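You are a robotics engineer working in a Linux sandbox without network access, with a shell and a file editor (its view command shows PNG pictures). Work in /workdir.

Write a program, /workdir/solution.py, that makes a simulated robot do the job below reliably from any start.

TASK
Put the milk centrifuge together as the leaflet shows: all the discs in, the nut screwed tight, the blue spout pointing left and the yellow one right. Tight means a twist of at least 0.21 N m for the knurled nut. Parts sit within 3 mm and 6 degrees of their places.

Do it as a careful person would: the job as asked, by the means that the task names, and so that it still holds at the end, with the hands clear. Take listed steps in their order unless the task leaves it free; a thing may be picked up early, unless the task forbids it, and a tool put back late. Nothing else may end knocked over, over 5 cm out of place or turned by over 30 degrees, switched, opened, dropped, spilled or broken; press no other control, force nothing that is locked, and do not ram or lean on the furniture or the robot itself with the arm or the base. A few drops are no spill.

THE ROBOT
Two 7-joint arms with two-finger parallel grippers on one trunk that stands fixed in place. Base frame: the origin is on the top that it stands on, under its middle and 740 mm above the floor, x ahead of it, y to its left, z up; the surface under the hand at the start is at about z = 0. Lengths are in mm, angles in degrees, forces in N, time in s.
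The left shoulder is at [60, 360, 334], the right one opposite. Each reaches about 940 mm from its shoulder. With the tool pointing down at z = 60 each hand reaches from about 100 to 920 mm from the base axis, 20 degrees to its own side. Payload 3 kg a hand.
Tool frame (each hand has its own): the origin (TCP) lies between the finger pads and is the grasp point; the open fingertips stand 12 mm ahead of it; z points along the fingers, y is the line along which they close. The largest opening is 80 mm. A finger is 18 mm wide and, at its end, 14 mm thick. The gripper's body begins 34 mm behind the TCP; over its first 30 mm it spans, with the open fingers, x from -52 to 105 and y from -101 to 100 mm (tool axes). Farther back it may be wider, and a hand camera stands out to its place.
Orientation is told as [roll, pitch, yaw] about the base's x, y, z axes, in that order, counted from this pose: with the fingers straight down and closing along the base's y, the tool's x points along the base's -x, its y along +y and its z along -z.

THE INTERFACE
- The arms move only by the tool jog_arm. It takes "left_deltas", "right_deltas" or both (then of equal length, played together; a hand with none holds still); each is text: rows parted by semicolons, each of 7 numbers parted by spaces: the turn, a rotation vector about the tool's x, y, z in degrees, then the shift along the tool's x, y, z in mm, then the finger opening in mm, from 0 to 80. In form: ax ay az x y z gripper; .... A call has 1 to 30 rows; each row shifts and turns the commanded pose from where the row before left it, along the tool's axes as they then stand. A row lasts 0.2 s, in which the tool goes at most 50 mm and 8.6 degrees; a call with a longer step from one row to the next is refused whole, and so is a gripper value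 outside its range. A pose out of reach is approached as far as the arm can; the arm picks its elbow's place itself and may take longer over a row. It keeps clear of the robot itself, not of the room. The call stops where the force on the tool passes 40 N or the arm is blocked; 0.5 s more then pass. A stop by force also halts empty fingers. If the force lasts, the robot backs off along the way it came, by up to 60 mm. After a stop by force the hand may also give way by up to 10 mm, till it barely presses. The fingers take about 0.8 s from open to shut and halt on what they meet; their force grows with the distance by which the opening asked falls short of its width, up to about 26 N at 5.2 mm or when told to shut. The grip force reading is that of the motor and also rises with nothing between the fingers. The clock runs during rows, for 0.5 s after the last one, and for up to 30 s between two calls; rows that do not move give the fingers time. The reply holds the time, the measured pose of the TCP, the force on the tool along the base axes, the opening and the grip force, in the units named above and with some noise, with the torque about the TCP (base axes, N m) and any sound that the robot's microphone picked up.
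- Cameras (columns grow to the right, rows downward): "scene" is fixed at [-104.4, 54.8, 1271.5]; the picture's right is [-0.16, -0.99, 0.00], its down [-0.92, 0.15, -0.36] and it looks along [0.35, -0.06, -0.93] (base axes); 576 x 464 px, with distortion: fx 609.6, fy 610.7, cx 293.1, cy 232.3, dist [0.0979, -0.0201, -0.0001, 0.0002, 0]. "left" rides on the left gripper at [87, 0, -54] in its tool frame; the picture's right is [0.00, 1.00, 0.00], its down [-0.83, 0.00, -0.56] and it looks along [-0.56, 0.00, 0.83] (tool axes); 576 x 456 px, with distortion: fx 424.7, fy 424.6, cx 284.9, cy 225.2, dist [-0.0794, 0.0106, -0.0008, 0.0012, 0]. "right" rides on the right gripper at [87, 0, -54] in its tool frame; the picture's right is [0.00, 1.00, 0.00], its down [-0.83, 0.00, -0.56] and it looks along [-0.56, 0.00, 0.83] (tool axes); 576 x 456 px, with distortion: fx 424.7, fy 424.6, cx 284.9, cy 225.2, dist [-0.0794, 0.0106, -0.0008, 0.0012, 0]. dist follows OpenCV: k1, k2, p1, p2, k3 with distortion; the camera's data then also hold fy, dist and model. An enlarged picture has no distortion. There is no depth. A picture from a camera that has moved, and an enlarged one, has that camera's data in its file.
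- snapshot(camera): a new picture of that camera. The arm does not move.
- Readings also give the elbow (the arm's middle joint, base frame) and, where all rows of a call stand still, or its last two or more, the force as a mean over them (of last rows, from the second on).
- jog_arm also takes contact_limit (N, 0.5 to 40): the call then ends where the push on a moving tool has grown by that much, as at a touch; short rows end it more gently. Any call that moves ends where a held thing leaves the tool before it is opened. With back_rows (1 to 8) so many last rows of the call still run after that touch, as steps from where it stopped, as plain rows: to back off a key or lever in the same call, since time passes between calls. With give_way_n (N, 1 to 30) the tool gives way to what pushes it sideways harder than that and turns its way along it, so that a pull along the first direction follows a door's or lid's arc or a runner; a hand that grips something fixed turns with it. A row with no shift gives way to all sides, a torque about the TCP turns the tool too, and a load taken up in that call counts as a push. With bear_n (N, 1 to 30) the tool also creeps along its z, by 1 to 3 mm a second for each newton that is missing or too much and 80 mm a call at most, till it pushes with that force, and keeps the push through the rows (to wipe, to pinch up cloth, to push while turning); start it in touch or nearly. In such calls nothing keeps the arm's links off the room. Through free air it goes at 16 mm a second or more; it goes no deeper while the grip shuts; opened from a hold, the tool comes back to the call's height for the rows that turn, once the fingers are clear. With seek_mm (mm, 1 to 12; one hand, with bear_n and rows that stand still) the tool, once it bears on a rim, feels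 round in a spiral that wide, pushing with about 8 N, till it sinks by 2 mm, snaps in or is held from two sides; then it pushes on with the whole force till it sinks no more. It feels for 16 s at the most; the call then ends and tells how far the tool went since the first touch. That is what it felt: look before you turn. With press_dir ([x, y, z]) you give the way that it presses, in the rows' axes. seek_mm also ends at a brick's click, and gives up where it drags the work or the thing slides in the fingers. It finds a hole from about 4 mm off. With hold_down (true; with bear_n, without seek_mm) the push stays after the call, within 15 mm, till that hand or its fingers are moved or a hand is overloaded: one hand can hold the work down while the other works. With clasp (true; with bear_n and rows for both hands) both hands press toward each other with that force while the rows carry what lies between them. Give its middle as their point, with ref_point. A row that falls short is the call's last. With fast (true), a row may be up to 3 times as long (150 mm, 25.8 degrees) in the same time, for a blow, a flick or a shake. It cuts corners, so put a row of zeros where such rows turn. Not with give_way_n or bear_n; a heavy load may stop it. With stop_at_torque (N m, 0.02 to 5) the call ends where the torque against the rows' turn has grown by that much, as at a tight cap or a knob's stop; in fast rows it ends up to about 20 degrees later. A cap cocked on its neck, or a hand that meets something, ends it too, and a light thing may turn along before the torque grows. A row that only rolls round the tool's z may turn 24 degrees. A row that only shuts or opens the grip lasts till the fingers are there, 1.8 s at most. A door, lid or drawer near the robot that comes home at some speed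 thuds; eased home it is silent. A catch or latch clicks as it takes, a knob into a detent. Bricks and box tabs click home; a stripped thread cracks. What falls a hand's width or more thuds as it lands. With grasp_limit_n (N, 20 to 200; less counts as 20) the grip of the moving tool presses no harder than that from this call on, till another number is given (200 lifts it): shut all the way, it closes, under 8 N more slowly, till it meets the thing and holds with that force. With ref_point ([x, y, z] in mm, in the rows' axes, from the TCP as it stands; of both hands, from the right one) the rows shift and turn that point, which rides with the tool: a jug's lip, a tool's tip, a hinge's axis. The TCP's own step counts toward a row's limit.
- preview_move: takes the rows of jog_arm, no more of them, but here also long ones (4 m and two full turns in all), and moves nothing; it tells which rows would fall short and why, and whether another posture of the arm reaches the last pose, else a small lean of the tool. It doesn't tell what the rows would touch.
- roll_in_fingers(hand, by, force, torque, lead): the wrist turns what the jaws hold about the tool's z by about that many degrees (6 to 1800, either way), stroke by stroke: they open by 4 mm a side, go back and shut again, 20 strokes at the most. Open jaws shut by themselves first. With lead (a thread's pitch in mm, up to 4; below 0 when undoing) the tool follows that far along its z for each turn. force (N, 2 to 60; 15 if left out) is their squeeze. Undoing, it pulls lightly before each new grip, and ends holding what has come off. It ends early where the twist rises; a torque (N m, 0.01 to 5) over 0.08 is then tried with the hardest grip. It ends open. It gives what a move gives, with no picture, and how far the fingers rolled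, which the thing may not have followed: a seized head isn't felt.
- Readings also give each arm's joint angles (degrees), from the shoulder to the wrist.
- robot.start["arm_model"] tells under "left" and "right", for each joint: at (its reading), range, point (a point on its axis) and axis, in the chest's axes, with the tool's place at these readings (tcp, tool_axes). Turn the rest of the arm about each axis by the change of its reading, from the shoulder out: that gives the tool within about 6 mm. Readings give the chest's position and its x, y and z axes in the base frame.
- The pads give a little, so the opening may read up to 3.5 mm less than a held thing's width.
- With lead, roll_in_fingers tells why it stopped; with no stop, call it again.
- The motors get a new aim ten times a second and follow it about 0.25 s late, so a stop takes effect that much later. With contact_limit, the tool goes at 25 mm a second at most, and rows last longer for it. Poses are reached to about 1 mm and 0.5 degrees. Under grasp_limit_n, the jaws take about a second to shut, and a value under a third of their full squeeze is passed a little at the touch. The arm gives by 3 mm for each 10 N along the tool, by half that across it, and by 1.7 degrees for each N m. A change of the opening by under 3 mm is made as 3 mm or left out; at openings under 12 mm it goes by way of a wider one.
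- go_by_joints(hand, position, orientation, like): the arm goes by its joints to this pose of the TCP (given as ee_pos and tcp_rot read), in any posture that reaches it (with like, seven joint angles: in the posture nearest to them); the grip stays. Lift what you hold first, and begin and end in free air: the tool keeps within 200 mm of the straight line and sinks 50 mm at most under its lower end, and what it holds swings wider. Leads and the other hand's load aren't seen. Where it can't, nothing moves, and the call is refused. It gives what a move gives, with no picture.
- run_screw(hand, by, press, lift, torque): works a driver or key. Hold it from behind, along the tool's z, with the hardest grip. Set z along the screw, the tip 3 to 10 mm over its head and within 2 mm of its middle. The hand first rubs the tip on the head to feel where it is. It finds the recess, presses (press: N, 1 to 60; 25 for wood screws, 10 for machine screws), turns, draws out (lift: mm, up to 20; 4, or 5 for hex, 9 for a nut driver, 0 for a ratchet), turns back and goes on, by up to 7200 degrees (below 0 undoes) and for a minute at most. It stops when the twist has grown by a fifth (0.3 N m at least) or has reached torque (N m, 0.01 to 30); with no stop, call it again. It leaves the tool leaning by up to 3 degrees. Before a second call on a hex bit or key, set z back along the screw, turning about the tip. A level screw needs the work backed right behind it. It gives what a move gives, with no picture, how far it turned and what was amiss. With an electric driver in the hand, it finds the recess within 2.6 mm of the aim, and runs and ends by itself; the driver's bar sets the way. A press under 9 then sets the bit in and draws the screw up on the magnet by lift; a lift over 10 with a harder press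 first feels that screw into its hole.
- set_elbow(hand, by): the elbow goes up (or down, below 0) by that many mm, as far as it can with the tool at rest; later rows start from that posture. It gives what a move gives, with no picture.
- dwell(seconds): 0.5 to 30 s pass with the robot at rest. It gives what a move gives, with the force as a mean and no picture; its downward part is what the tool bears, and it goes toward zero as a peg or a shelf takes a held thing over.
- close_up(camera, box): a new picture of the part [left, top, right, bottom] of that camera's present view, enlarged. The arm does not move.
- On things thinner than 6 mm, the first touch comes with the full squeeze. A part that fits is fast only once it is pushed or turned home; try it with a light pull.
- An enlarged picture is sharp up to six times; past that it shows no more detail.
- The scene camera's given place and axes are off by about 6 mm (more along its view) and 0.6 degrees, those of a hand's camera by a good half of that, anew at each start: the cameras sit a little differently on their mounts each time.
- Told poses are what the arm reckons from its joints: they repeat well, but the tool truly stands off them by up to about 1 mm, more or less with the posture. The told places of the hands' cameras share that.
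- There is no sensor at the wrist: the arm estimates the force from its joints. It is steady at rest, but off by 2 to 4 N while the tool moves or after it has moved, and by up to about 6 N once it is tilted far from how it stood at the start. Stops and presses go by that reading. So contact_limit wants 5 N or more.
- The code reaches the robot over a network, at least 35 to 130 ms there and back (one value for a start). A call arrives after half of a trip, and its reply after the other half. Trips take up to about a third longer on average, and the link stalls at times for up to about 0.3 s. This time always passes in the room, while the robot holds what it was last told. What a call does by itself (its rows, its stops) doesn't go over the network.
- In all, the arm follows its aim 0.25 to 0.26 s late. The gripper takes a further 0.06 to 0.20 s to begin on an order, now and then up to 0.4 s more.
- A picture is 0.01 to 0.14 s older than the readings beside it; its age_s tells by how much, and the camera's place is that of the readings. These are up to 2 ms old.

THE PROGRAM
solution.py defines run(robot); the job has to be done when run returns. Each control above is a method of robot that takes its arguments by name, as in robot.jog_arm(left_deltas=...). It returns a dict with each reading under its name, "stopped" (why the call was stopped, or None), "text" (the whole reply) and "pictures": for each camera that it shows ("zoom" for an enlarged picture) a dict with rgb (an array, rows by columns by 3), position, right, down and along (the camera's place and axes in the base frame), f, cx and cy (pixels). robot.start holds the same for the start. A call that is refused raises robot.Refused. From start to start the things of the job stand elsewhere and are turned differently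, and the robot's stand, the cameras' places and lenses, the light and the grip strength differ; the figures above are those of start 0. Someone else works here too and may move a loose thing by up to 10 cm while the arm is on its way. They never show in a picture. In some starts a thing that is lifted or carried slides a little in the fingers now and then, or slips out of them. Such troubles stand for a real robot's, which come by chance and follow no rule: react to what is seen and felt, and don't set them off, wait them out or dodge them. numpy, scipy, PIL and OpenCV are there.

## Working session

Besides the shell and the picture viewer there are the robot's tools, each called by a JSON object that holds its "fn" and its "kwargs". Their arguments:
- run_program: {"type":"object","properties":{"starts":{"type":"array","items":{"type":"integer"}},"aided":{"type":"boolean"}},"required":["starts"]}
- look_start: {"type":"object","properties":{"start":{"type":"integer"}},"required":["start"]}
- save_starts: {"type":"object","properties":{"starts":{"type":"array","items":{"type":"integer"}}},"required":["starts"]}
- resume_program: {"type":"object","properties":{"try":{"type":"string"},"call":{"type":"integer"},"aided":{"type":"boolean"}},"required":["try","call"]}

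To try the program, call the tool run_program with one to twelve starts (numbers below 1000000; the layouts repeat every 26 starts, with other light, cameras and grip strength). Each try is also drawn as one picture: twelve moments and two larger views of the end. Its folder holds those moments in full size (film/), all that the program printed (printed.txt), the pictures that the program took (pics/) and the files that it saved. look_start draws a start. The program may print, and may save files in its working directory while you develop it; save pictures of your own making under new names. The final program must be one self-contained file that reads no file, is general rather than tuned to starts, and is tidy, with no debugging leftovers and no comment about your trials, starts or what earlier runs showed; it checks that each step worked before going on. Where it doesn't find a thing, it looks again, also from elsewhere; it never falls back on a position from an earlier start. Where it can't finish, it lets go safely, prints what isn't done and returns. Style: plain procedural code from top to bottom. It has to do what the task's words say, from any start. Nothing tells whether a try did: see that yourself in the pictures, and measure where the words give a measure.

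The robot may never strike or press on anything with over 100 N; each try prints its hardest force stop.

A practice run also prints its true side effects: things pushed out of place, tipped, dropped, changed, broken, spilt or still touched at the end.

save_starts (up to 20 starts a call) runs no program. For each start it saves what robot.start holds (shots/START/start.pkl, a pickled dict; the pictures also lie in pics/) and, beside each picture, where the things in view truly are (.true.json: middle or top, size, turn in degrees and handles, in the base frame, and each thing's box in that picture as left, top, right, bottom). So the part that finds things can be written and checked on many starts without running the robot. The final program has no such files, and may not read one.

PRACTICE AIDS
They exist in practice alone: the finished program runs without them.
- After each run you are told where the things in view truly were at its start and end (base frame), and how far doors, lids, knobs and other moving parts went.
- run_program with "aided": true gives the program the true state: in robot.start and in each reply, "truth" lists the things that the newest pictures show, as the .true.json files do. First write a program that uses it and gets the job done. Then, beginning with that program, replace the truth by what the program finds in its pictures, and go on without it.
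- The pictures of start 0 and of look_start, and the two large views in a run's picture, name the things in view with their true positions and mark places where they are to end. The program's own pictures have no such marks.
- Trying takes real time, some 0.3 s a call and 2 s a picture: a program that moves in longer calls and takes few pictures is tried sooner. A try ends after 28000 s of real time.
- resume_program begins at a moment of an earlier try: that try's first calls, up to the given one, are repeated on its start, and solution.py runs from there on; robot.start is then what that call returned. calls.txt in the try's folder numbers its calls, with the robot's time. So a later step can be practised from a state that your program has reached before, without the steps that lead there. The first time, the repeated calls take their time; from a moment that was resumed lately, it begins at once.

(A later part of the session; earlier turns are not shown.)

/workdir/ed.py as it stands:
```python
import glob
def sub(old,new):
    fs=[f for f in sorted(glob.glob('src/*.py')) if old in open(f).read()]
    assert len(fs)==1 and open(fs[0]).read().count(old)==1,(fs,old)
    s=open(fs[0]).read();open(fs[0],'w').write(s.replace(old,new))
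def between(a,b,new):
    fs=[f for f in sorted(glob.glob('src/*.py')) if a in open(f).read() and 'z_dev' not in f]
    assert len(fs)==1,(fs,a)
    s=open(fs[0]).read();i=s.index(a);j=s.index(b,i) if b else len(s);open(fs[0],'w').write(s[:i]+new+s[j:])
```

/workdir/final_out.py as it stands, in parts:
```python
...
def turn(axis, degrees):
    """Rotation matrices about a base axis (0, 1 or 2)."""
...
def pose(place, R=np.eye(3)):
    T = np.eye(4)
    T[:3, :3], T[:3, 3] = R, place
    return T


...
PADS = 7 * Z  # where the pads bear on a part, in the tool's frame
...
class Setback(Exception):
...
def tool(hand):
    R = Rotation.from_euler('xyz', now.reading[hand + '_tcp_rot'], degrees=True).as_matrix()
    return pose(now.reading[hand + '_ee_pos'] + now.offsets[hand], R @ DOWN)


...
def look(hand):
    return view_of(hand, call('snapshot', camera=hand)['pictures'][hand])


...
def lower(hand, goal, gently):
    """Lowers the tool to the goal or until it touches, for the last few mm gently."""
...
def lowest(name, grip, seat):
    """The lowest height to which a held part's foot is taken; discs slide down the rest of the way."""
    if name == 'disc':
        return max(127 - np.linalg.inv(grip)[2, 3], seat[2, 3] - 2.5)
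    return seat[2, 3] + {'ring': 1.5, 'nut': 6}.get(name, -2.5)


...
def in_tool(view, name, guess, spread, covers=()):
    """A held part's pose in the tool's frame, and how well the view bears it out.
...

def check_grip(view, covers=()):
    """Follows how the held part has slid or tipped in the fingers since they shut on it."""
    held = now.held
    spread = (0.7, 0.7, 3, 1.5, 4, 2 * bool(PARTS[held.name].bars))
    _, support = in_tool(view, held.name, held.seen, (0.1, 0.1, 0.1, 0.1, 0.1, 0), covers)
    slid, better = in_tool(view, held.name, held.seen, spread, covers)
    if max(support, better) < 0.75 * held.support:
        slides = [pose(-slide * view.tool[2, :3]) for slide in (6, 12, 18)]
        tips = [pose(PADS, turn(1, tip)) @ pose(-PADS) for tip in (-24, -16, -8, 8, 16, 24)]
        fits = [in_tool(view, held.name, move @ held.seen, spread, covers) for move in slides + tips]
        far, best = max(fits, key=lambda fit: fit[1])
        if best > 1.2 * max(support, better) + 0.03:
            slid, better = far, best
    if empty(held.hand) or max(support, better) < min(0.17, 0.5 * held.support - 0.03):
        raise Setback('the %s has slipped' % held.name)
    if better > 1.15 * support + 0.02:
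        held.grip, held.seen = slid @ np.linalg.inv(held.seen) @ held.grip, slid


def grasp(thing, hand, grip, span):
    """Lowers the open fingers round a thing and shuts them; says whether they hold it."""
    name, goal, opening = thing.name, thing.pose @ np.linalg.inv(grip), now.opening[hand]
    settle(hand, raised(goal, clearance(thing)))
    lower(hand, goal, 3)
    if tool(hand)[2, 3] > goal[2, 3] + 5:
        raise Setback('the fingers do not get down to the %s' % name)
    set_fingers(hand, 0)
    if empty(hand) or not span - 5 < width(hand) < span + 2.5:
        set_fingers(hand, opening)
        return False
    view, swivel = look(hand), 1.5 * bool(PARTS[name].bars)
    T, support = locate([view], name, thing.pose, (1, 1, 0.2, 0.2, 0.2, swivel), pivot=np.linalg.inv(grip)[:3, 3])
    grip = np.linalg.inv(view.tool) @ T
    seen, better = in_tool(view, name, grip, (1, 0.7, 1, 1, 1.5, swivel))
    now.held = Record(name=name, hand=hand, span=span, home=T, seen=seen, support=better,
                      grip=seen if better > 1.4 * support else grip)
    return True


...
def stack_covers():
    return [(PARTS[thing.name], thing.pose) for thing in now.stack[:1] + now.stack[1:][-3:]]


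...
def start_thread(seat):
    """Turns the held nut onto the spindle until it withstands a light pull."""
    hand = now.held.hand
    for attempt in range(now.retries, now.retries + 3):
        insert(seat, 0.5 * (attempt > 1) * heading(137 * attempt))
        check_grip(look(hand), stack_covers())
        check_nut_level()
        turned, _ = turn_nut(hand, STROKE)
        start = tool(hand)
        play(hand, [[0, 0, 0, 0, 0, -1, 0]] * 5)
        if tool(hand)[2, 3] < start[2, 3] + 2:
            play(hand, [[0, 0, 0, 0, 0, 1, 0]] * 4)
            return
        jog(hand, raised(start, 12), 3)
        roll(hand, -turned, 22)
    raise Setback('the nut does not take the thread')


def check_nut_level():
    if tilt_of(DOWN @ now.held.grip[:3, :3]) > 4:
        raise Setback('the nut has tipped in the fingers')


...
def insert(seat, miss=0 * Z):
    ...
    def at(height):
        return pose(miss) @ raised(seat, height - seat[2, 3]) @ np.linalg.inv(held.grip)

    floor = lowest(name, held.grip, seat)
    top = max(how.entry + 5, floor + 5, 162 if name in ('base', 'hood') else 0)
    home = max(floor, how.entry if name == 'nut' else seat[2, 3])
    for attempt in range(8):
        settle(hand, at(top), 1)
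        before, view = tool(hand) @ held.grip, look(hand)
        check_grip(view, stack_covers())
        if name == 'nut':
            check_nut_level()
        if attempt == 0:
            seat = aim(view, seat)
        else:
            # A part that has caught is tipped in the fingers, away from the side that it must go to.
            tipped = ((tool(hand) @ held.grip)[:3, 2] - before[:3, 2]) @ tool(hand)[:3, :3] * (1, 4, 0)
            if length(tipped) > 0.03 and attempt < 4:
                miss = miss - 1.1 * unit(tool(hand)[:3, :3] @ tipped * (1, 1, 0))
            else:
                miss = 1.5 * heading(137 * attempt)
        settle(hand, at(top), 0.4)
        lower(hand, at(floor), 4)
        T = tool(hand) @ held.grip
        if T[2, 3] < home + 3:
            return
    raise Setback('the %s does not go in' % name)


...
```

```bash
cd /workdir && python3 - <<'E'
from ed import *
# in-hand check
sub('''def check_grip(view, covers=()):
    """Follows how the held part has slid or tipped in the fingers since they shut on it."""''','''def check_grip(view, covers=(), touched=False):
    """Follows how the held part has slid in the fingers, or has been tipped by a touch."""''')
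sub('''        slides = [pose(-slide * view.tool[2, :3]) for slide in (6, 12, 18)]
        tips = [pose(PADS, turn(1, tip)) @ pose(-PADS) for tip in (-24, -16, -8, 8, 16, 24)]
        fits = [in_tool(view, held.name, move @ held.seen, spread, covers) for move in slides + tips]
''','''        guesses = [held.first] + [pose(-slide * view.tool[2, :3]) @ held.seen for slide in (6, 12)]
        if touched:
            guesses += [pose(PADS, turn(1, tip)) @ pose(-PADS) @ held.seen for tip in (-24, -16, -8, 8, 16, 24)]
        fits = [in_tool(view, held.name, guess, spread, covers) for guess in guesses]
''')
sub("home=T, seen=seen, support=better,","home=T, first=seen, seen=seen, support=better,")
sub('''        check_grip(look(hand), stack_covers())
        check_nut_level()''','''        check_grip(look(hand), stack_covers(), True)
        check_nut_level()''')
sub('''        check_grip(view, stack_covers())
        if name == 'nut':''','''        check_grip(view, stack_covers(), attempt > 0)
        if name == 'nut':''')
sub('''        lower(hand, at(floor), 4)
''','''        lower(hand, at(floor), 7 if name == 'nut' else 4)
''')
sub('''        if T[2, 3] < home + 3:
            return
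''','''        beside_hole = name == 'tap' and T[2, 3] < home - 1.5
        if T[2, 3] < home + 3 and not beside_hole:
            return
''')
sub('''        return max(127 - np.linalg.inv(grip)[2, 3], seat[2, 3] - 2.5)''','''        return max(127, seat[2, 3] + 12) - np.linalg.inv(grip)[2, 3]''')
E
grep -h "lowered" -B12 runs/03[16]*/notes.txt runs/025*/notes.txt | awk '/in hand tap/{t=1} /lowered/{if(t)print; t=0}' | cut -d' ' -f2-8 | tr '\n' ';' | cut -c1-1500
```

```text
lowered [0.3 0.3 0.4] home 0.00 [0.5,;lowered [0.  0.1 0.8] home 0.00;lowered [ 0.3 -0.2  0.5] home;lowered [0.2 0.1 0.7] home 0.00 [-1.0,;lowered [-0.3 -0.4  1. ] home;lowered [-0.5 -0.4  0.9] home 0.00;lowered [-0.3  0.1 -2.5] home 0.00;lowered [ 0.1 -0.3  0.8] home;lowered [ 0.3 -0.4  1. ];lowered [-0.2  0.2  0.9] home;lowered [ 0.1 -0.1  1. ];lowered [0.3 0.2 0.7] home 0.00 [-0.2,;lowered [ 0.3 -0.3  0.7] home;lowered [0.7 0.3 0.6] home 0.00 [-1.1,;lowered [-0.3 -0.5  0.6] home 0.00;lowered [-0.1 -0.3 -0.5] home 0.00 [-0.9,;lowered [-0.4 -0.6  0.1] home 0.00;lowered [-0.1  0.1 -0.2] home 0.00;lowered [-0.4  0.2  0.4] home;lowered [ 0.5 -0.   1.;lowered [ 0.3 -0.1  0.5] home;
```

```bash
cd /workdir; cat /tmp/bash_jobs.1000/ccbf876175ab/stdout | tail -40; cat /tmp/bash_jobs.1000/ccbf876175ab/stderr | tail -20; cat t53.py; cat t54.py; wc -l src/*
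```

```text
Traceback (most recent call last):
  File "/workdir/t53.py", line 4, in <module>
    vs=survey_views(run);now.leaflet=find_leaflet(vs);taps=[t for t in now.loose if t.name=='tap']
  File "/workdir/lab.py", line 27, in survey_views
    c=load_state(run);S=snaps(run);vs=[view_at(run,k,80,S) for k in sorted(S) if k<=c]
  File "/workdir/lab.py", line 16, in load_state
    st=log_of(run)['states'];vars(now).update(dict(hints=[],mistaken=[],retries=0));vars(now).update(pickle.loads(st[min(st) if call is None else call]));now.offsets={h:np.zeros(3) for h in HANDS};return min(st) if call is None else call
       ~~~~~~^^^^^
  File "/workdir/lab.py", line 14, in log_of
    def log_of(run): return pickle.load(open(f'runs/{run}/log.pkl','rb'))
                                        ~~~~^^^^^^^^^^^^^^^^^^^^^^^^^^^^
FileNotFoundError: [Errno 2] No such file or directory: 'runs/025_start6/log.pkl'
Traceback (most recent call last):
  File "/workdir/t54.py", line 2, in <module>
    o=pickle.load(open('/tmp/a.pkl','rb'))+pickle.load(open('/tmp/b.pkl','rb'))
                  ~~~~^^^^^^^^^^^^^^^^^^^
FileNotFoundError: [Errno 2] No such file or directory: '/tmp/a.pkl'
from lab import *
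out=[]
for run in sys.argv[2:]:
    vs=survey_views(run);now.leaflet=find_leaflet(vs);taps=[t for t in now.loose if t.name=='tap']
    if not taps: print(run,'no tap');continue
    tap=taps[0];known=[t for t in now.loose if t is not tap];mid=lambda T:apply(T,41*Z)
    for k,views in enumerate([vs]+[[v] for v in vs]):
        seen=bool(showing(views,'tap',tap.pose));res=[];tried=[]
        for T in proposals(views,'tap',rests('tap')):
            g=Record(name='tap',pose=T)
            if len(tried)<6 and not overlaps(g,known) and could_be(g) and all(apart(T,o)>8 or abs(T[2,3]-o[2,3])>5 for o in tried):
                tried.append(T);e=examine(views,'tap',T)
                if could_be(e): res.append((lying(e),bool(lying(e)==lying(tap) and length(apply(e.pose,75*Z)-apply(tap.pose,75*Z))<8 and length(e.pose[:3,3]-tap.pose[:3,3])<10),float(length((mid(e.pose)-mid(tap.pose))[:2])),float(e.score),float(e.support)))
        out.append(dict(run=run,k=k,seen=seen,lying=lying(tap),res=res))
pickle.dump(out,open(sys.argv[1],'wb'))
import pickle,numpy as np
o=pickle.load(open('/tmp/a.pkl','rb'))+pickle.load(open('/tmp/b.pkl','rb'))
def best(r,f): return max([x[3] for x in r['res'] if f(x)],default=0)
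for multi in (True,False):
  for ly in (True,False):
    rs=[r for r in o if (r['k']==0)==multi and r['seen'] and r['lying']==ly]
    A=np.array([(best(r,lambda x:x[1]),best(r,lambda x:not x[1] and x[0]),best(r,lambda x:not x[1] and not x[0])) for r in rs])
    print('multi',multi,'lying',ly,len(rs));print(' true',np.percentile(A[:,0],[0,5,25,50,100]).round(2),'false lying',np.percentile(A[:,1],[50,90,100]).round(2),'false standing',np.percentile(A[:,2],[50,90,100]).round(2))
    for b in (1,1.25,1.4,1.6): 
        t=A[:,0]*(b if ly else 1);print('  bonus',b,'wins',((t>np.maximum(A[:,1]*b,A[:,2]))&(t>0.22)).sum(),'false wins',((t<np.maximum(A[:,1]*b,A[:,2]))&(np.maximum(A[:,1]*b,A[:,2])>0.22)).sum())
rs=[r for r in o if not r['seen']];A=np.array([(best(r,lambda x:x[0]),best(r,lambda x:not x[0])) for r in rs]);print('unseen',len(rs),np.percentile(A,[50,90,97,100],axis=0).round(2).T)
   86 src/a_head.py
  144 src/b_parts.py
  211 src/c_arm.py
  154 src/d_vision.py
  184 src/e_survey.py
  181 src/f_motion.py
  145 src/g_task.py
  388 src/h_pick.py
  374 src/i_place.py
  103 src/z_dev.py
 1970 total
```

```bash
cd /workdir; cat src/a_head.py src/b_parts.py src/c_arm.py
```

```text
"""Puts the milk centrifuge together.

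The hand cameras are calibrated on the bolted-down machine, the table is surveyed, and then each
part in turn is measured from close by, picked up, measured again in the fingers, lowered onto
the machine by touch and checked where it sits. Lengths are in mm, angles in degrees.
"""
from contextlib import suppress
from itertools import product
from types import SimpleNamespace as Record

import cv2
import numpy as np
from scipy.spatial.transform import Rotation

HANDS = ('left', 'right')
OTHER = {'left': 'right', 'right': 'left'}
X, Y, Z = np.eye(3)

# What the program knows at the moment; run() fills it.
now = Record()


# ---------------------------------------------------------------- geometry

def turn(axis, degrees):
    """Rotation matrices about a base axis (0, 1 or 2)."""
    a = np.radians(np.asarray(degrees, float))
    i, j = (axis + 1) % 3, (axis + 2) % 3
    R = np.zeros(a.shape + (3, 3))
    R[..., axis, axis] = 1
    R[..., i, i] = R[..., j, j] = np.cos(a)
    R[..., j, i] = np.sin(a)
    R[..., i, j] = -np.sin(a)
    return R


def spin(vector):
    return Rotation.from_rotvec(vector, degrees=True).as_matrix()


def spin_of(R):
    return Rotation.from_matrix(R).as_rotvec(degrees=True)


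def pose(place, R=np.eye(3)):
    T = np.eye(4)
    T[:3, :3], T[:3, 3] = R, place
    return T


def apply(T, points):
    return np.asarray(points, float) @ T[:3, :3].T + T[:3, 3]


def raised(T, height):
    return pose(T[:3, 3] + height * Z, T[:3, :3])


def heading(degrees):
    return turn(2, degrees)[..., 0]


def yaw_of(T):
    return np.degrees(np.arctan2(T[1, 0], T[0, 0]))


def tilt_of(T):
    return np.degrees(np.arccos(min(T[2, 2], 1.0)))


def wrap(degrees, period=360):
    return (degrees + period / 2) % period - period / 2


def length(v):
    return np.linalg.norm(v, axis=-1)


def unit(v):
    return v / (length(v)[..., None] + 1e-12)


def apart(A, B):
    """The level distance between two poses."""
    return length(A[:2, 3] - B[:2, 3])



# ---------------------------------------------------------------- the parts

CORNERS = np.array([(x, y, z) for x in (-1, 1) for y in (-1, 1) for z in (-1, 1)], float)
BAR_EDGES = np.array([(a, b) for a in range(8) for b in range(a) if length(CORNERS[a] - CORNERS[b]) == 2])


def bar(middle, slope, half, taper=0.0, coat=0.0):
    """A spout, handle or sheet that runs along x: a box, with a coat that rounds it off."""
    T, corners = pose(middle, turn(1, slope)), CORNERS * half
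    corners[:, 1] -= taper * CORNERS[:, 0] * CORNERS[:, 1]
    return Record(pose=T, half=np.array(half), taper=taper, coat=coat, corners=apply(T, corners))


def shape(colour, patch, profile, bars=()):
    """A turned part, from its section as (radius, height) corners.

    Its colour shows from above on the patch: a circle (radius, height), or else some points.
    """
    profile, patch = np.array(profile, float), np.array(patch, float)
    if patch.ndim == 1:
        patch = patch[0] * heading(np.arange(0, 360, 45)) + patch[1] * Z
    radius, height = profile.max(0)
    solid = np.zeros((int(height * 4) + 4, int(radius * 4) + 4), np.uint8)
    cv2.fillPoly(solid, [np.round(profile * 4 + (0, 1)).astype(np.int32)], 1)
    return Record(colour=colour, patch=patch, profile=profile, bars=bars, radius=radius, height=height,
                  solid=cv2.erode(solid, np.ones((3, 3))) > 0)


SPOUT = bar((75, 0, 23.5), 6, (28, 10.9, 6.8), 1.4)
PARTS = {
    'machine': shape('green', (25, 72), [
        (0, 0), (52, 0), (52, 66), (44.4, 72), (44.4, 76.8), (41, 78.6), (41, 72), (10, 72), (10, 81.6),
        (5, 81.6), (5, 156), (3.2, 158), (0, 158)]),
    'base': shape('grey', (20, 10), [
        (5.4, 0), (36, 0), (36, 6), (29.5, 6), (29.5, 8.6), (28, 10), (9.5, 10), (9.5, 54), (7.5, 56),
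        (5.4, 56)]),
    'ring': shape('red', (32.7, 8), [(30, 1), (35.5, 1), (35.5, 7.3), (30.2, 7.3)]),
    'cone': shape('black', (21, 9), [
        (10, 0), (28, 0), (28, 1.6), (17, 12.8), (13.2, 12.8), (13.2, 46), (11.6, 47.5), (10, 47.5)]),
    'disc': shape('grey', (20, 11), [(29, 0), (29, 2.4), (18, 13.4), (13.6, 13.4), (13.6, 11), (17, 11)]),
    'brass disc': shape('gold', (23, 9), [
        (29, 0), (29, 2.6), (18, 13.6), (18, 22), (13.6, 22), (13.6, 11), (17, 11)]),
    'hood': shape('grey', (14, 52), [
        (5.4, 40), (36, 0), (36, 30), (22, 42), (22, 51), (20.8, 52), (5.4, 52)]),
    'nut': shape('gold', (10, 14), [(5.2, 0), (15.5, 0), (14.6, 12.9), (13.65, 14), (5.3, 14), (5.1, 13.9)]),
    'blue spout': shape('blue', (47, 52), [
        (45.4, -1), (48.6, -1), (48.6, 50.5), (46.4, 50.7), (45.4, 49.2)], [SPOUT]),
    'yellow spout': shape('gold', (47, 38), [
        (41.4, -1), (44.5, -1), (44.5, 4.6), (48.6, 4.6), (48.6, 36.5), (46.4, 36.7), (45.4, 35.2), (45.4, 8),
        (41.4, 8)], [SPOUT]),
    'chamber': shape('grey', (22, 18), [
        (0, -1), (44.5, -1), (44.5, 4.6), (48.6, 4.6), (48.6, 40.5), (46.4, 40.7), (45.4, 39.2), (45.4, 17),
        (3, 17), (3, 31), (0, 31)]),
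    'float': shape('red', (15, 16), [(4, 0), (23, 0), (24.8, 2), (24.8, 14), (22.9, 16), (6, 16), (4, 14)]),
    'tank': shape('grey', (28, 11), [
        (7.5, 0), (44.5, 0), (44.5, 5), (48.2, 5), (48.2, 9), (68.2, 31.2), (75, 72), (71.2, 72), (65, 33.8),
        (44.8, 10.8), (10.8, 10.8), (10.8, 23), (8.7, 23), (7.5, 21)]),
    'tap': shape('dark', [(x, 0, 75) for x in (-16, -8, 8, 16)] + [(0, 0, z) for z in (8, 15, 30, 45, 60)], [
        (0, 0), (6.6, 0), (6.6, 10.5), (10, 10.5), (10, 14.4), (3.7, 14.4), (3.7, 68), (0, 68)],
                 [bar((0, 0, 74), 0, (18.9, 3.7, 4), coat=3)]),
    'leaflet': shape('grey', (0, 0), [(0, 0), (0, 1)], [bar((69.5, 0, 133.5), -62.5, (150.5, 210, 0.1))]),
}
ORDER = ['base', 'ring', 'cone'] + ['disc'] * 7 + [
    'brass disc', 'hood', 'nut', 'blue spout', 'yellow spout', 'chamber', 'float', 'tank', 'tap']
ON_PEG = 18.3  # the height of a disc's rim while it sits on a peg of the board
LEAD, STROKE, TIGHT = 1.5, 220, 0.3  # the nut's thread, one turn of the wrist, the twist (N m) to be reached
TAP_HOME, TAP_LENGTH = 196, 82
LYING = pose(6.3 * Z, turn(0, 93.5)) @ pose(-75 * Z)  # the tap on its side

# How a part is held: the fingertips' height over its foot and distance from its axis, the lean of
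# the wall there, the width between the pads, and how much wider the fingers come to it.
# Then, on the machine: the height of its foot, and the height where its foot meets the guide.
FIELDS = ('tips', 'out', 'lean', 'width', 'spare', 'seat', 'entry')
HANDLING = {name: Record(**dict(zip(FIELDS, values))) for name, *values in [
    ('base', 35, 0, 0, 19, 21, 82, 158),
    ('ring', 1.6, 32.75, 0, 5.5, 16, 87.6, 92),
    ('cone', 26, 0, 0, 26.4, 20, 92, 138),
    ('disc', -1.5, 0, 0, 58, 12, 95.2, 139.5),
    ('brass disc', 14.5, 0, 0, 36, 18, 119.5, 139.5),
    ('hood', 43, 0, 0, 44, 18, 96, 118),
    ('nut', 2, 0, 0, 32, 16, 148, 158),
    ('blue spout', 36, 46.9, 0, 3.4, 16, 72, 79),
    ('yellow spout', 23, 46.9, 0, 3.4, 16, 118, 124),
    ('chamber', 27, 46.9, 0, 3.4, 16, 150, 156),
    ('float', 7, 0, 0, 50, 16, 168, 182),
    ('tank', 56, 70.7, 8, 2.6, 17, 186, 192),
    ('tap', 67, 0, 0, 14, 20, 203, 209)]}


def inside(part, points):
    """Which points, given in the part's own frame, lie within it."""
    rows, columns = part.solid.shape
    row = np.clip(points[..., 2] * 4 + 1.5, 0, rows - 1).astype(int)
    column = np.minimum(np.hypot(points[..., 0], points[..., 1]) * 4 + 0.5, columns - 1).astype(int)
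    within = part.solid[row, column]
    for piece in part.bars:
        local = apply(np.linalg.inv(piece.pose), points)
        beyond = np.abs(local) + piece.taper * local[..., :1] / piece.half[0] * Y - piece.half
        within |= length(np.maximum(beyond, 0)) + np.minimum(beyond.max(-1), 0) < piece.coat - 0.3
    return within


def hidden(part, points, eye):
    """Which points the part hides from the eye; all in the part's own frame."""
    middle, size = part.height / 2 * Z, np.hypot(part.radius, part.height / 2)
    size = max([size] + [length(piece.corners - middle).max() + piece.coat for piece in part.bars])
    rays = unit(eye - points)
    first = np.maximum(((middle - points) * rays).sum(-1) - size, 0.8)
    steps = first[:, None] + np.arange(0, 2 * size, 1.3)
    return inside(part, points[:, None] + steps[..., None] * rays[:, None]).any(1)


def outline(part, eye):
    """Points on the edges that the eye sees of a part, and the edges' directions there."""
    points, directions, lines = [], [], []
    for (r, z), (r2, z2) in zip(part.profile, np.roll(part.profile, -1, 0)):
        if r > 0:
            angles = np.linspace(0, 360, int(np.clip(2.2 * r, 16, 72)), endpoint=False)
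            points.append(r * heading(angles) + z * Z)
            directions.append(heading(angles + 90))
        if z2 > z + 5 and r > 0:
            cosine = (r + (r - r2) / (z2 - z) * (z - eye[2])) / (length(eye[:2]) + 1e-6)
            for side in (-1, 1) if abs(cosine) < 1 else ():
                out = heading(np.degrees(np.arctan2(eye[1], eye[0]) + side * np.arccos(cosine)))
                lines.append((r * out + z * Z, r2 * out + z2 * Z))
    for piece in part.bars:
        for a, b in piece.corners[BAR_EDGES]:
            aside = unit(np.cross(a - eye, b - a))
            aside *= piece.coat * np.sign(aside @ (a - piece.pose[:3, 3]))
            lines.append((a + aside, b + aside))
    for a, b in lines:
        count = int(np.clip(length(b - a) / 3, 2, 24))
        points.append(a + (b - a) * ((np.arange(count) + 0.5) / count)[:, None])
        directions.append(np.tile(unit(b - a), (count, 1)))
    points, directions = np.vstack(points), np.vstack(directions)
    seen = ~hidden(part, points, eye)
    if part is PARTS['tap']:
        # Black all over, it shows nothing but its contour.
        rays = unit(points - eye)
        behind, aside = points + 100 * rays, 2 * unit(np.cross(rays, directions))
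        seen &= ~(hidden(part, behind + aside, eye) & hidden(part, behind - aside, eye))
    return points[seen], directions[seen]

# ---------------------------------------------------------------- the arms

DOWN = np.diag([-1.0, 1.0, -1.0])
MIRROR = {'right': np.eye(3), 'left': np.diag([1.0, -1.0, 1.0])}
SHOULDER = np.array([60.0, -360.0, 334.0])
UPPER_ARM, FOREARM, WRIST = np.array([[82.5, 0, 316], [-82.5, 0, 384], [-88, 0, 207]])
RESTING = np.array([-15.0, -28, 0, 105, 0, 103, -15])
FINGER_AHEAD = 12.0
PADS = 7 * Z  # where the pads bear on a part, in the tool's frame

# Balls (link, x, y, z, radius) that cover an arm; link 6 is the tool.
BALLS = np.array(
    [(1, 0, y, 0, 58) for y in (-70, 0, 70)]
    + [(0, 0, y, -70, 56) for y in (-35, 35)]
    + [(2, x, 0, z, 62) for x, z in ((0, 90), (0, 170), (30, 240))]
    + [(3, 0, y, 0, 60) for y in (-55, 55)]
    + [(4, 0, 0, z, 58) for z in (-290, -220)]
    + [(4, 0, y, z, 40) for y in (-80, 80) for z in (-140, -70)]
    + [(4, 0, y, 0, 52) for y in (-75, 0, 75)]
    + [(6, 0, 0, z, 47) for z in (-245, -200, -160, -125)]
    + [(6, 0, y, -120, 26) for y in (-72, 72)]
    + [(6, 0, y, z, 23) for y in (-80, -48, -16, 16, 48, 80) for z in (-55, -85)]
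    + [(6, -34, y, z, 18) for y in (-12, 12) for z in (-55, -80)]
    + [(6, 88, y, -56, 19) for y in (-6, 6)] + [(6, 52, 0, -78, 14)], float)
NEAR_BALLS, FAR_BALLS = slice(0, 8), slice(12, None)
# Posts (x, y, radius, top) of which the robot keeps clear: its two feet and its mast.
ROBOT_POSTS = np.array([(x, y, r, top) for y in (-360, 360)
                        for x, r, top in ((60, 88, 250), (60, 104, 160), (-20, 110, 140))]
                       + [(-45, 0, 60, 1300), (0, 0, 75, 120)], float)


def pointing(yaw, pitch=0.0):
    """The tool's axes with the fingers down; a pitch swings them toward the camera's side."""
    return turn(2, yaw) @ turn(1, pitch) @ DOWN


def links(hand, q):
    """The origins and axes of the seven links for joint angles q (..., 7)."""
    q = np.asarray(q, float)
    R = [turn(2, q[..., 0])]
    for k in range(1, 7):
        R.append(R[-1] @ turn(1 if k % 2 else 2, q[..., k]))
    shoulder = np.broadcast_to(SHOULDER, q.shape[:-1] + (3,))
    elbow = shoulder + R[2] @ UPPER_ARM
    wrist = elbow + R[3] @ FOREARM
    origins = [shoulder, shoulder, shoulder, elbow, wrist, wrist, wrist + R[5] @ WRIST]
    M = MIRROR[hand]
    return np.stack(origins, -2) @ M, M @ np.stack(R, -3) @ M


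def tool_at(hand, q):
    origins, axes = links(hand, q)
    return pose(origins[6], axes[6])


def postures(hand, T, last=np.arange(-204.0, 116, 5)):
    """All joint angles that put the tool at T, for the given angles of the last joint."""
    M = MIRROR[hand]
    R6 = M @ T[:3, :3] @ M @ turn(2, -last)
    reach = M @ T[:3, 3] - R6 @ WRIST - SHOULDER
    a, b = length(UPPER_ARM), length(FOREARM)
    bend = np.arctan2(UPPER_ARM[0], UPPER_ARM[2]) - np.arctan2(FOREARM[0], FOREARM[2])
    found = []
    with np.errstate(invalid='ignore'):
        q4 = np.degrees(np.arccos((length(reach) ** 2 - a * a - b * b) / (2 * a * b)) + bend)
        d4, d6 = turn(1, -q4) @ UPPER_ARM + FOREARM, np.einsum('nji,nj->ni', R6, reach)
        twist = np.arcsin(-d6[:, 1] / d4[:, 0])
    for q5 in (twist, np.copysign(np.pi, twist) - twist):
        q6 = np.arctan2(d4[:, 0] * np.cos(q5), d4[:, 2]) - np.arctan2(d6[:, 0], d6[:, 2])
        q5, q6 = np.degrees(q5), wrap(np.degrees(q6) - 80) + 80
        R3 = R6 @ turn(1, -q6) @ turn(2, -q5) @ turn(1, -q4)
        for s in (1, -1):
            shoulder = [np.arctan2(s * R3[:, 1, 2], s * R3[:, 0, 2]),
                        s * np.arccos(np.clip(R3[:, 2, 2], -1, 1)),
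                        np.arctan2(s * R3[:, 2, 1], -s * R3[:, 2, 0])]
            found.append(np.column_stack([*np.degrees(shoulder), q4, q5, q6, last]))
    q = np.vstack(found)
    return q[slack(q) > 0.5]


def slack(q):
    """How far the joints are from their ends."""
    return np.minimum(q - now.limits[:, 0], now.limits[:, 1] - q).min(-1)


def arm_balls(hand, q, extra=np.zeros((0, 4))):
    """The middles and radii of the balls round an arm and round what rides on its tool."""
    table = np.vstack([BALLS, np.column_stack([np.full(len(extra), 6), extra])])
    origins, axes = links(hand, q)
    link = table[:, 0].astype(int)
    middles = origins[..., link, :] + np.einsum('...kij,kj->...ki', axes[..., link, :, :], table[:, 1:4])
    return middles, table[:, 4]


def finger_balls(opening):
    return np.array([(x, side * (opening / 2 + y), z, r) for side in (-1, 1) for x in (-4.5, 4.5)
                     for y, z, r in ((4, 7, 5), (10, 7, 5), (7, -2, 7), (12, -14, 8), (18, -26, 9))])


def post_gaps(middles, radii, posts):
    """The least gap between any ball and any upright post (x, y, radius, top)."""
    middles, posts = middles.astype(np.float32), posts.astype(np.float32)
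    side = np.hypot(middles[..., 0, None] - posts[:, 0], middles[..., 1, None] - posts[:, 1]) - posts[:, 2]
    above = middles[..., 2, None] - posts[:, 3]
    gap = np.hypot(np.maximum(side, 0), np.maximum(above, 0)) + np.minimum(np.maximum(side, above), 0)
    return (gap.min(-1) - radii).min(-1)


def ball_gaps(middles, radii, others, other_radii):
    gap = length(middles[..., :, None, :] - others[..., None, :, :]) - other_radii
    return (gap.min(-1) - radii).min(-1)


def robot_gap(hand, middles, radii, other):
    """The least gap between an arm and the rest of the robot, with the other arm's joints given."""
    far, far_radii = middles[..., FAR_BALLS, :], radii[FAR_BALLS]
    others = arm_balls(OTHER[hand], other, np.array([(0, y, -10, 26) for y in (-48, 0, 48)]))
    return np.minimum.reduce([
        ball_gaps(far, far_radii, middles[..., NEAR_BALLS, :], radii[NEAR_BALLS]) - 14,
        ball_gaps(middles[..., 5:, :], radii[5:], *others) - 14,
        post_gaps(middles[..., 6:, :], radii[6:], ROBOT_POSTS)])


def room_gap(middles, radii, posts):
    """The least gap between balls and the walls, the leaflet and the given posts."""
    gap = post_gaps(middles, radii, posts)
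    for planes in now.solids:
        outside = (middles @ planes[:, :3].T - planes[:, 3]).max(-1)
        gap = np.minimum(gap, (outside - radii).min(-1))
    return gap


def gaps(hand, q, extra, posts, other=None):
    """For each posture: its gaps to the robot, to the room and to the table top."""
    middles, radii = arm_balls(hand, q, extra)
    moving, moving_radii = middles[..., 6:, :], radii[6:]
    other = joints(OTHER[hand]) if other is None else other
    return np.stack([robot_gap(hand, middles, radii, other), room_gap(moving, moving_radii, posts),
                     (moving[..., 2] - moving_radii).min(-1)], -1)


def way(hand, goal, extra, posts):
    """Postures that lead from the present one to the goal in straight joint moves, or None.

    The way keeps a wide berth, and stays above all loose things, except near its two ends.
    """
    ends = np.array([joints(hand), goal])
    end_gaps, end_tools = gaps(hand, ends, extra, posts), links(hand, ends)[0][:, 6]
    note(*['   end gaps', end_gaps.ravel()] * int(end_gaps[:, 1].min() < 0))

    def clear(a, b):
        q = np.linspace(a, b, int(np.abs(b - a).max() / 2.5) + 2)
        tools = links(hand, q)[0][:, 6]
        ramps = end_gaps - (1, 3, 3) + length(tools[:, None] - end_tools)[..., None] * (0.03, 0.1, 0.25)
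        need = np.minimum(ramps.min(1), (8, 30, 105))
        return all(np.all(gaps(hand, q[k::3], extra, posts) >= need[k::3]) for k in range(min(3, len(q))))

    def shortened(route):
        short = [route[0]]
        while len(route) > 1:
            far = next(k for k in range(len(route) - 1, 0, -1) if k == 1 or clear(route[0], route[k]))
            short.append(route[far])
            route = route[far:]
        return short[1:]

    def above(q, height):
        options = postures(hand, raised(tool_at(hand, q), height), q[6] + np.arange(-12.0, 13, 3))
        return options[length(options - q).argmin()] if len(options) else q

    if clear(*ends):
        return [goal]
    for height in (60, 130, 220, 320):
        top = end_tools[:, 2].min() + height
        route = [ends[0], *(above(q, max(top - p[2], 20)) for q, p in zip(ends, end_tools)), goal]
        if all(clear(a, b) for a, b in zip(route, route[1:])):
            return shortened(route)

    # Two trees of postures grow from the ends until they see each other.
    trees, parents = [[ends[0]], [goal]], [[None], [None]]
    low = np.maximum(ends.min(0) - (40, 40, 40, 60, 60, 50, 30), now.limits[:, 0] + 4)
    high = np.minimum(ends.max(0) + (40, 40, 40, 15, 60, 50, 30), now.limits[:, 1] - 4)
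    for step in range(1500):
        side = step % 2
        aim = now.dice.uniform(low, high)
        near = length(np.array(trees[side]) - aim).argmin()
        start = trees[side][near]
        new = start + (aim - start) * min(1, now.dice.uniform(15, 70) / length(aim - start))
        if not clear(start, new):
            continue
        trees[side].append(new)
        parents[side].append(near)
        match = length(np.array(trees[1 - side]) - new).argmin()
        if clear(new, trees[1 - side][match]):
            halves = [[], []]
            for s, k in ((side, len(trees[side]) - 1), (1 - side, match)):
                while k is not None:
                    halves[s].append(trees[s][k])
                    k = parents[s][k]
            return shortened(halves[0][::-1] + halves[1])
    return None


def pieces(hand, a, b):
    """Splits a joint move until the tool's path is nearly straight in each piece."""
    path = links(hand, np.linspace(a, b, 15))[0][:, 6]
    line = np.linspace(path[0], path[-1], 15)
    if length(path - line).max() < 130 and path[:, 2].min() > line[:, 2].min() - 30:
        return [b]
    return pieces(hand, a, (a + b) / 2) + pieces(hand, (a + b) / 2, b)
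```

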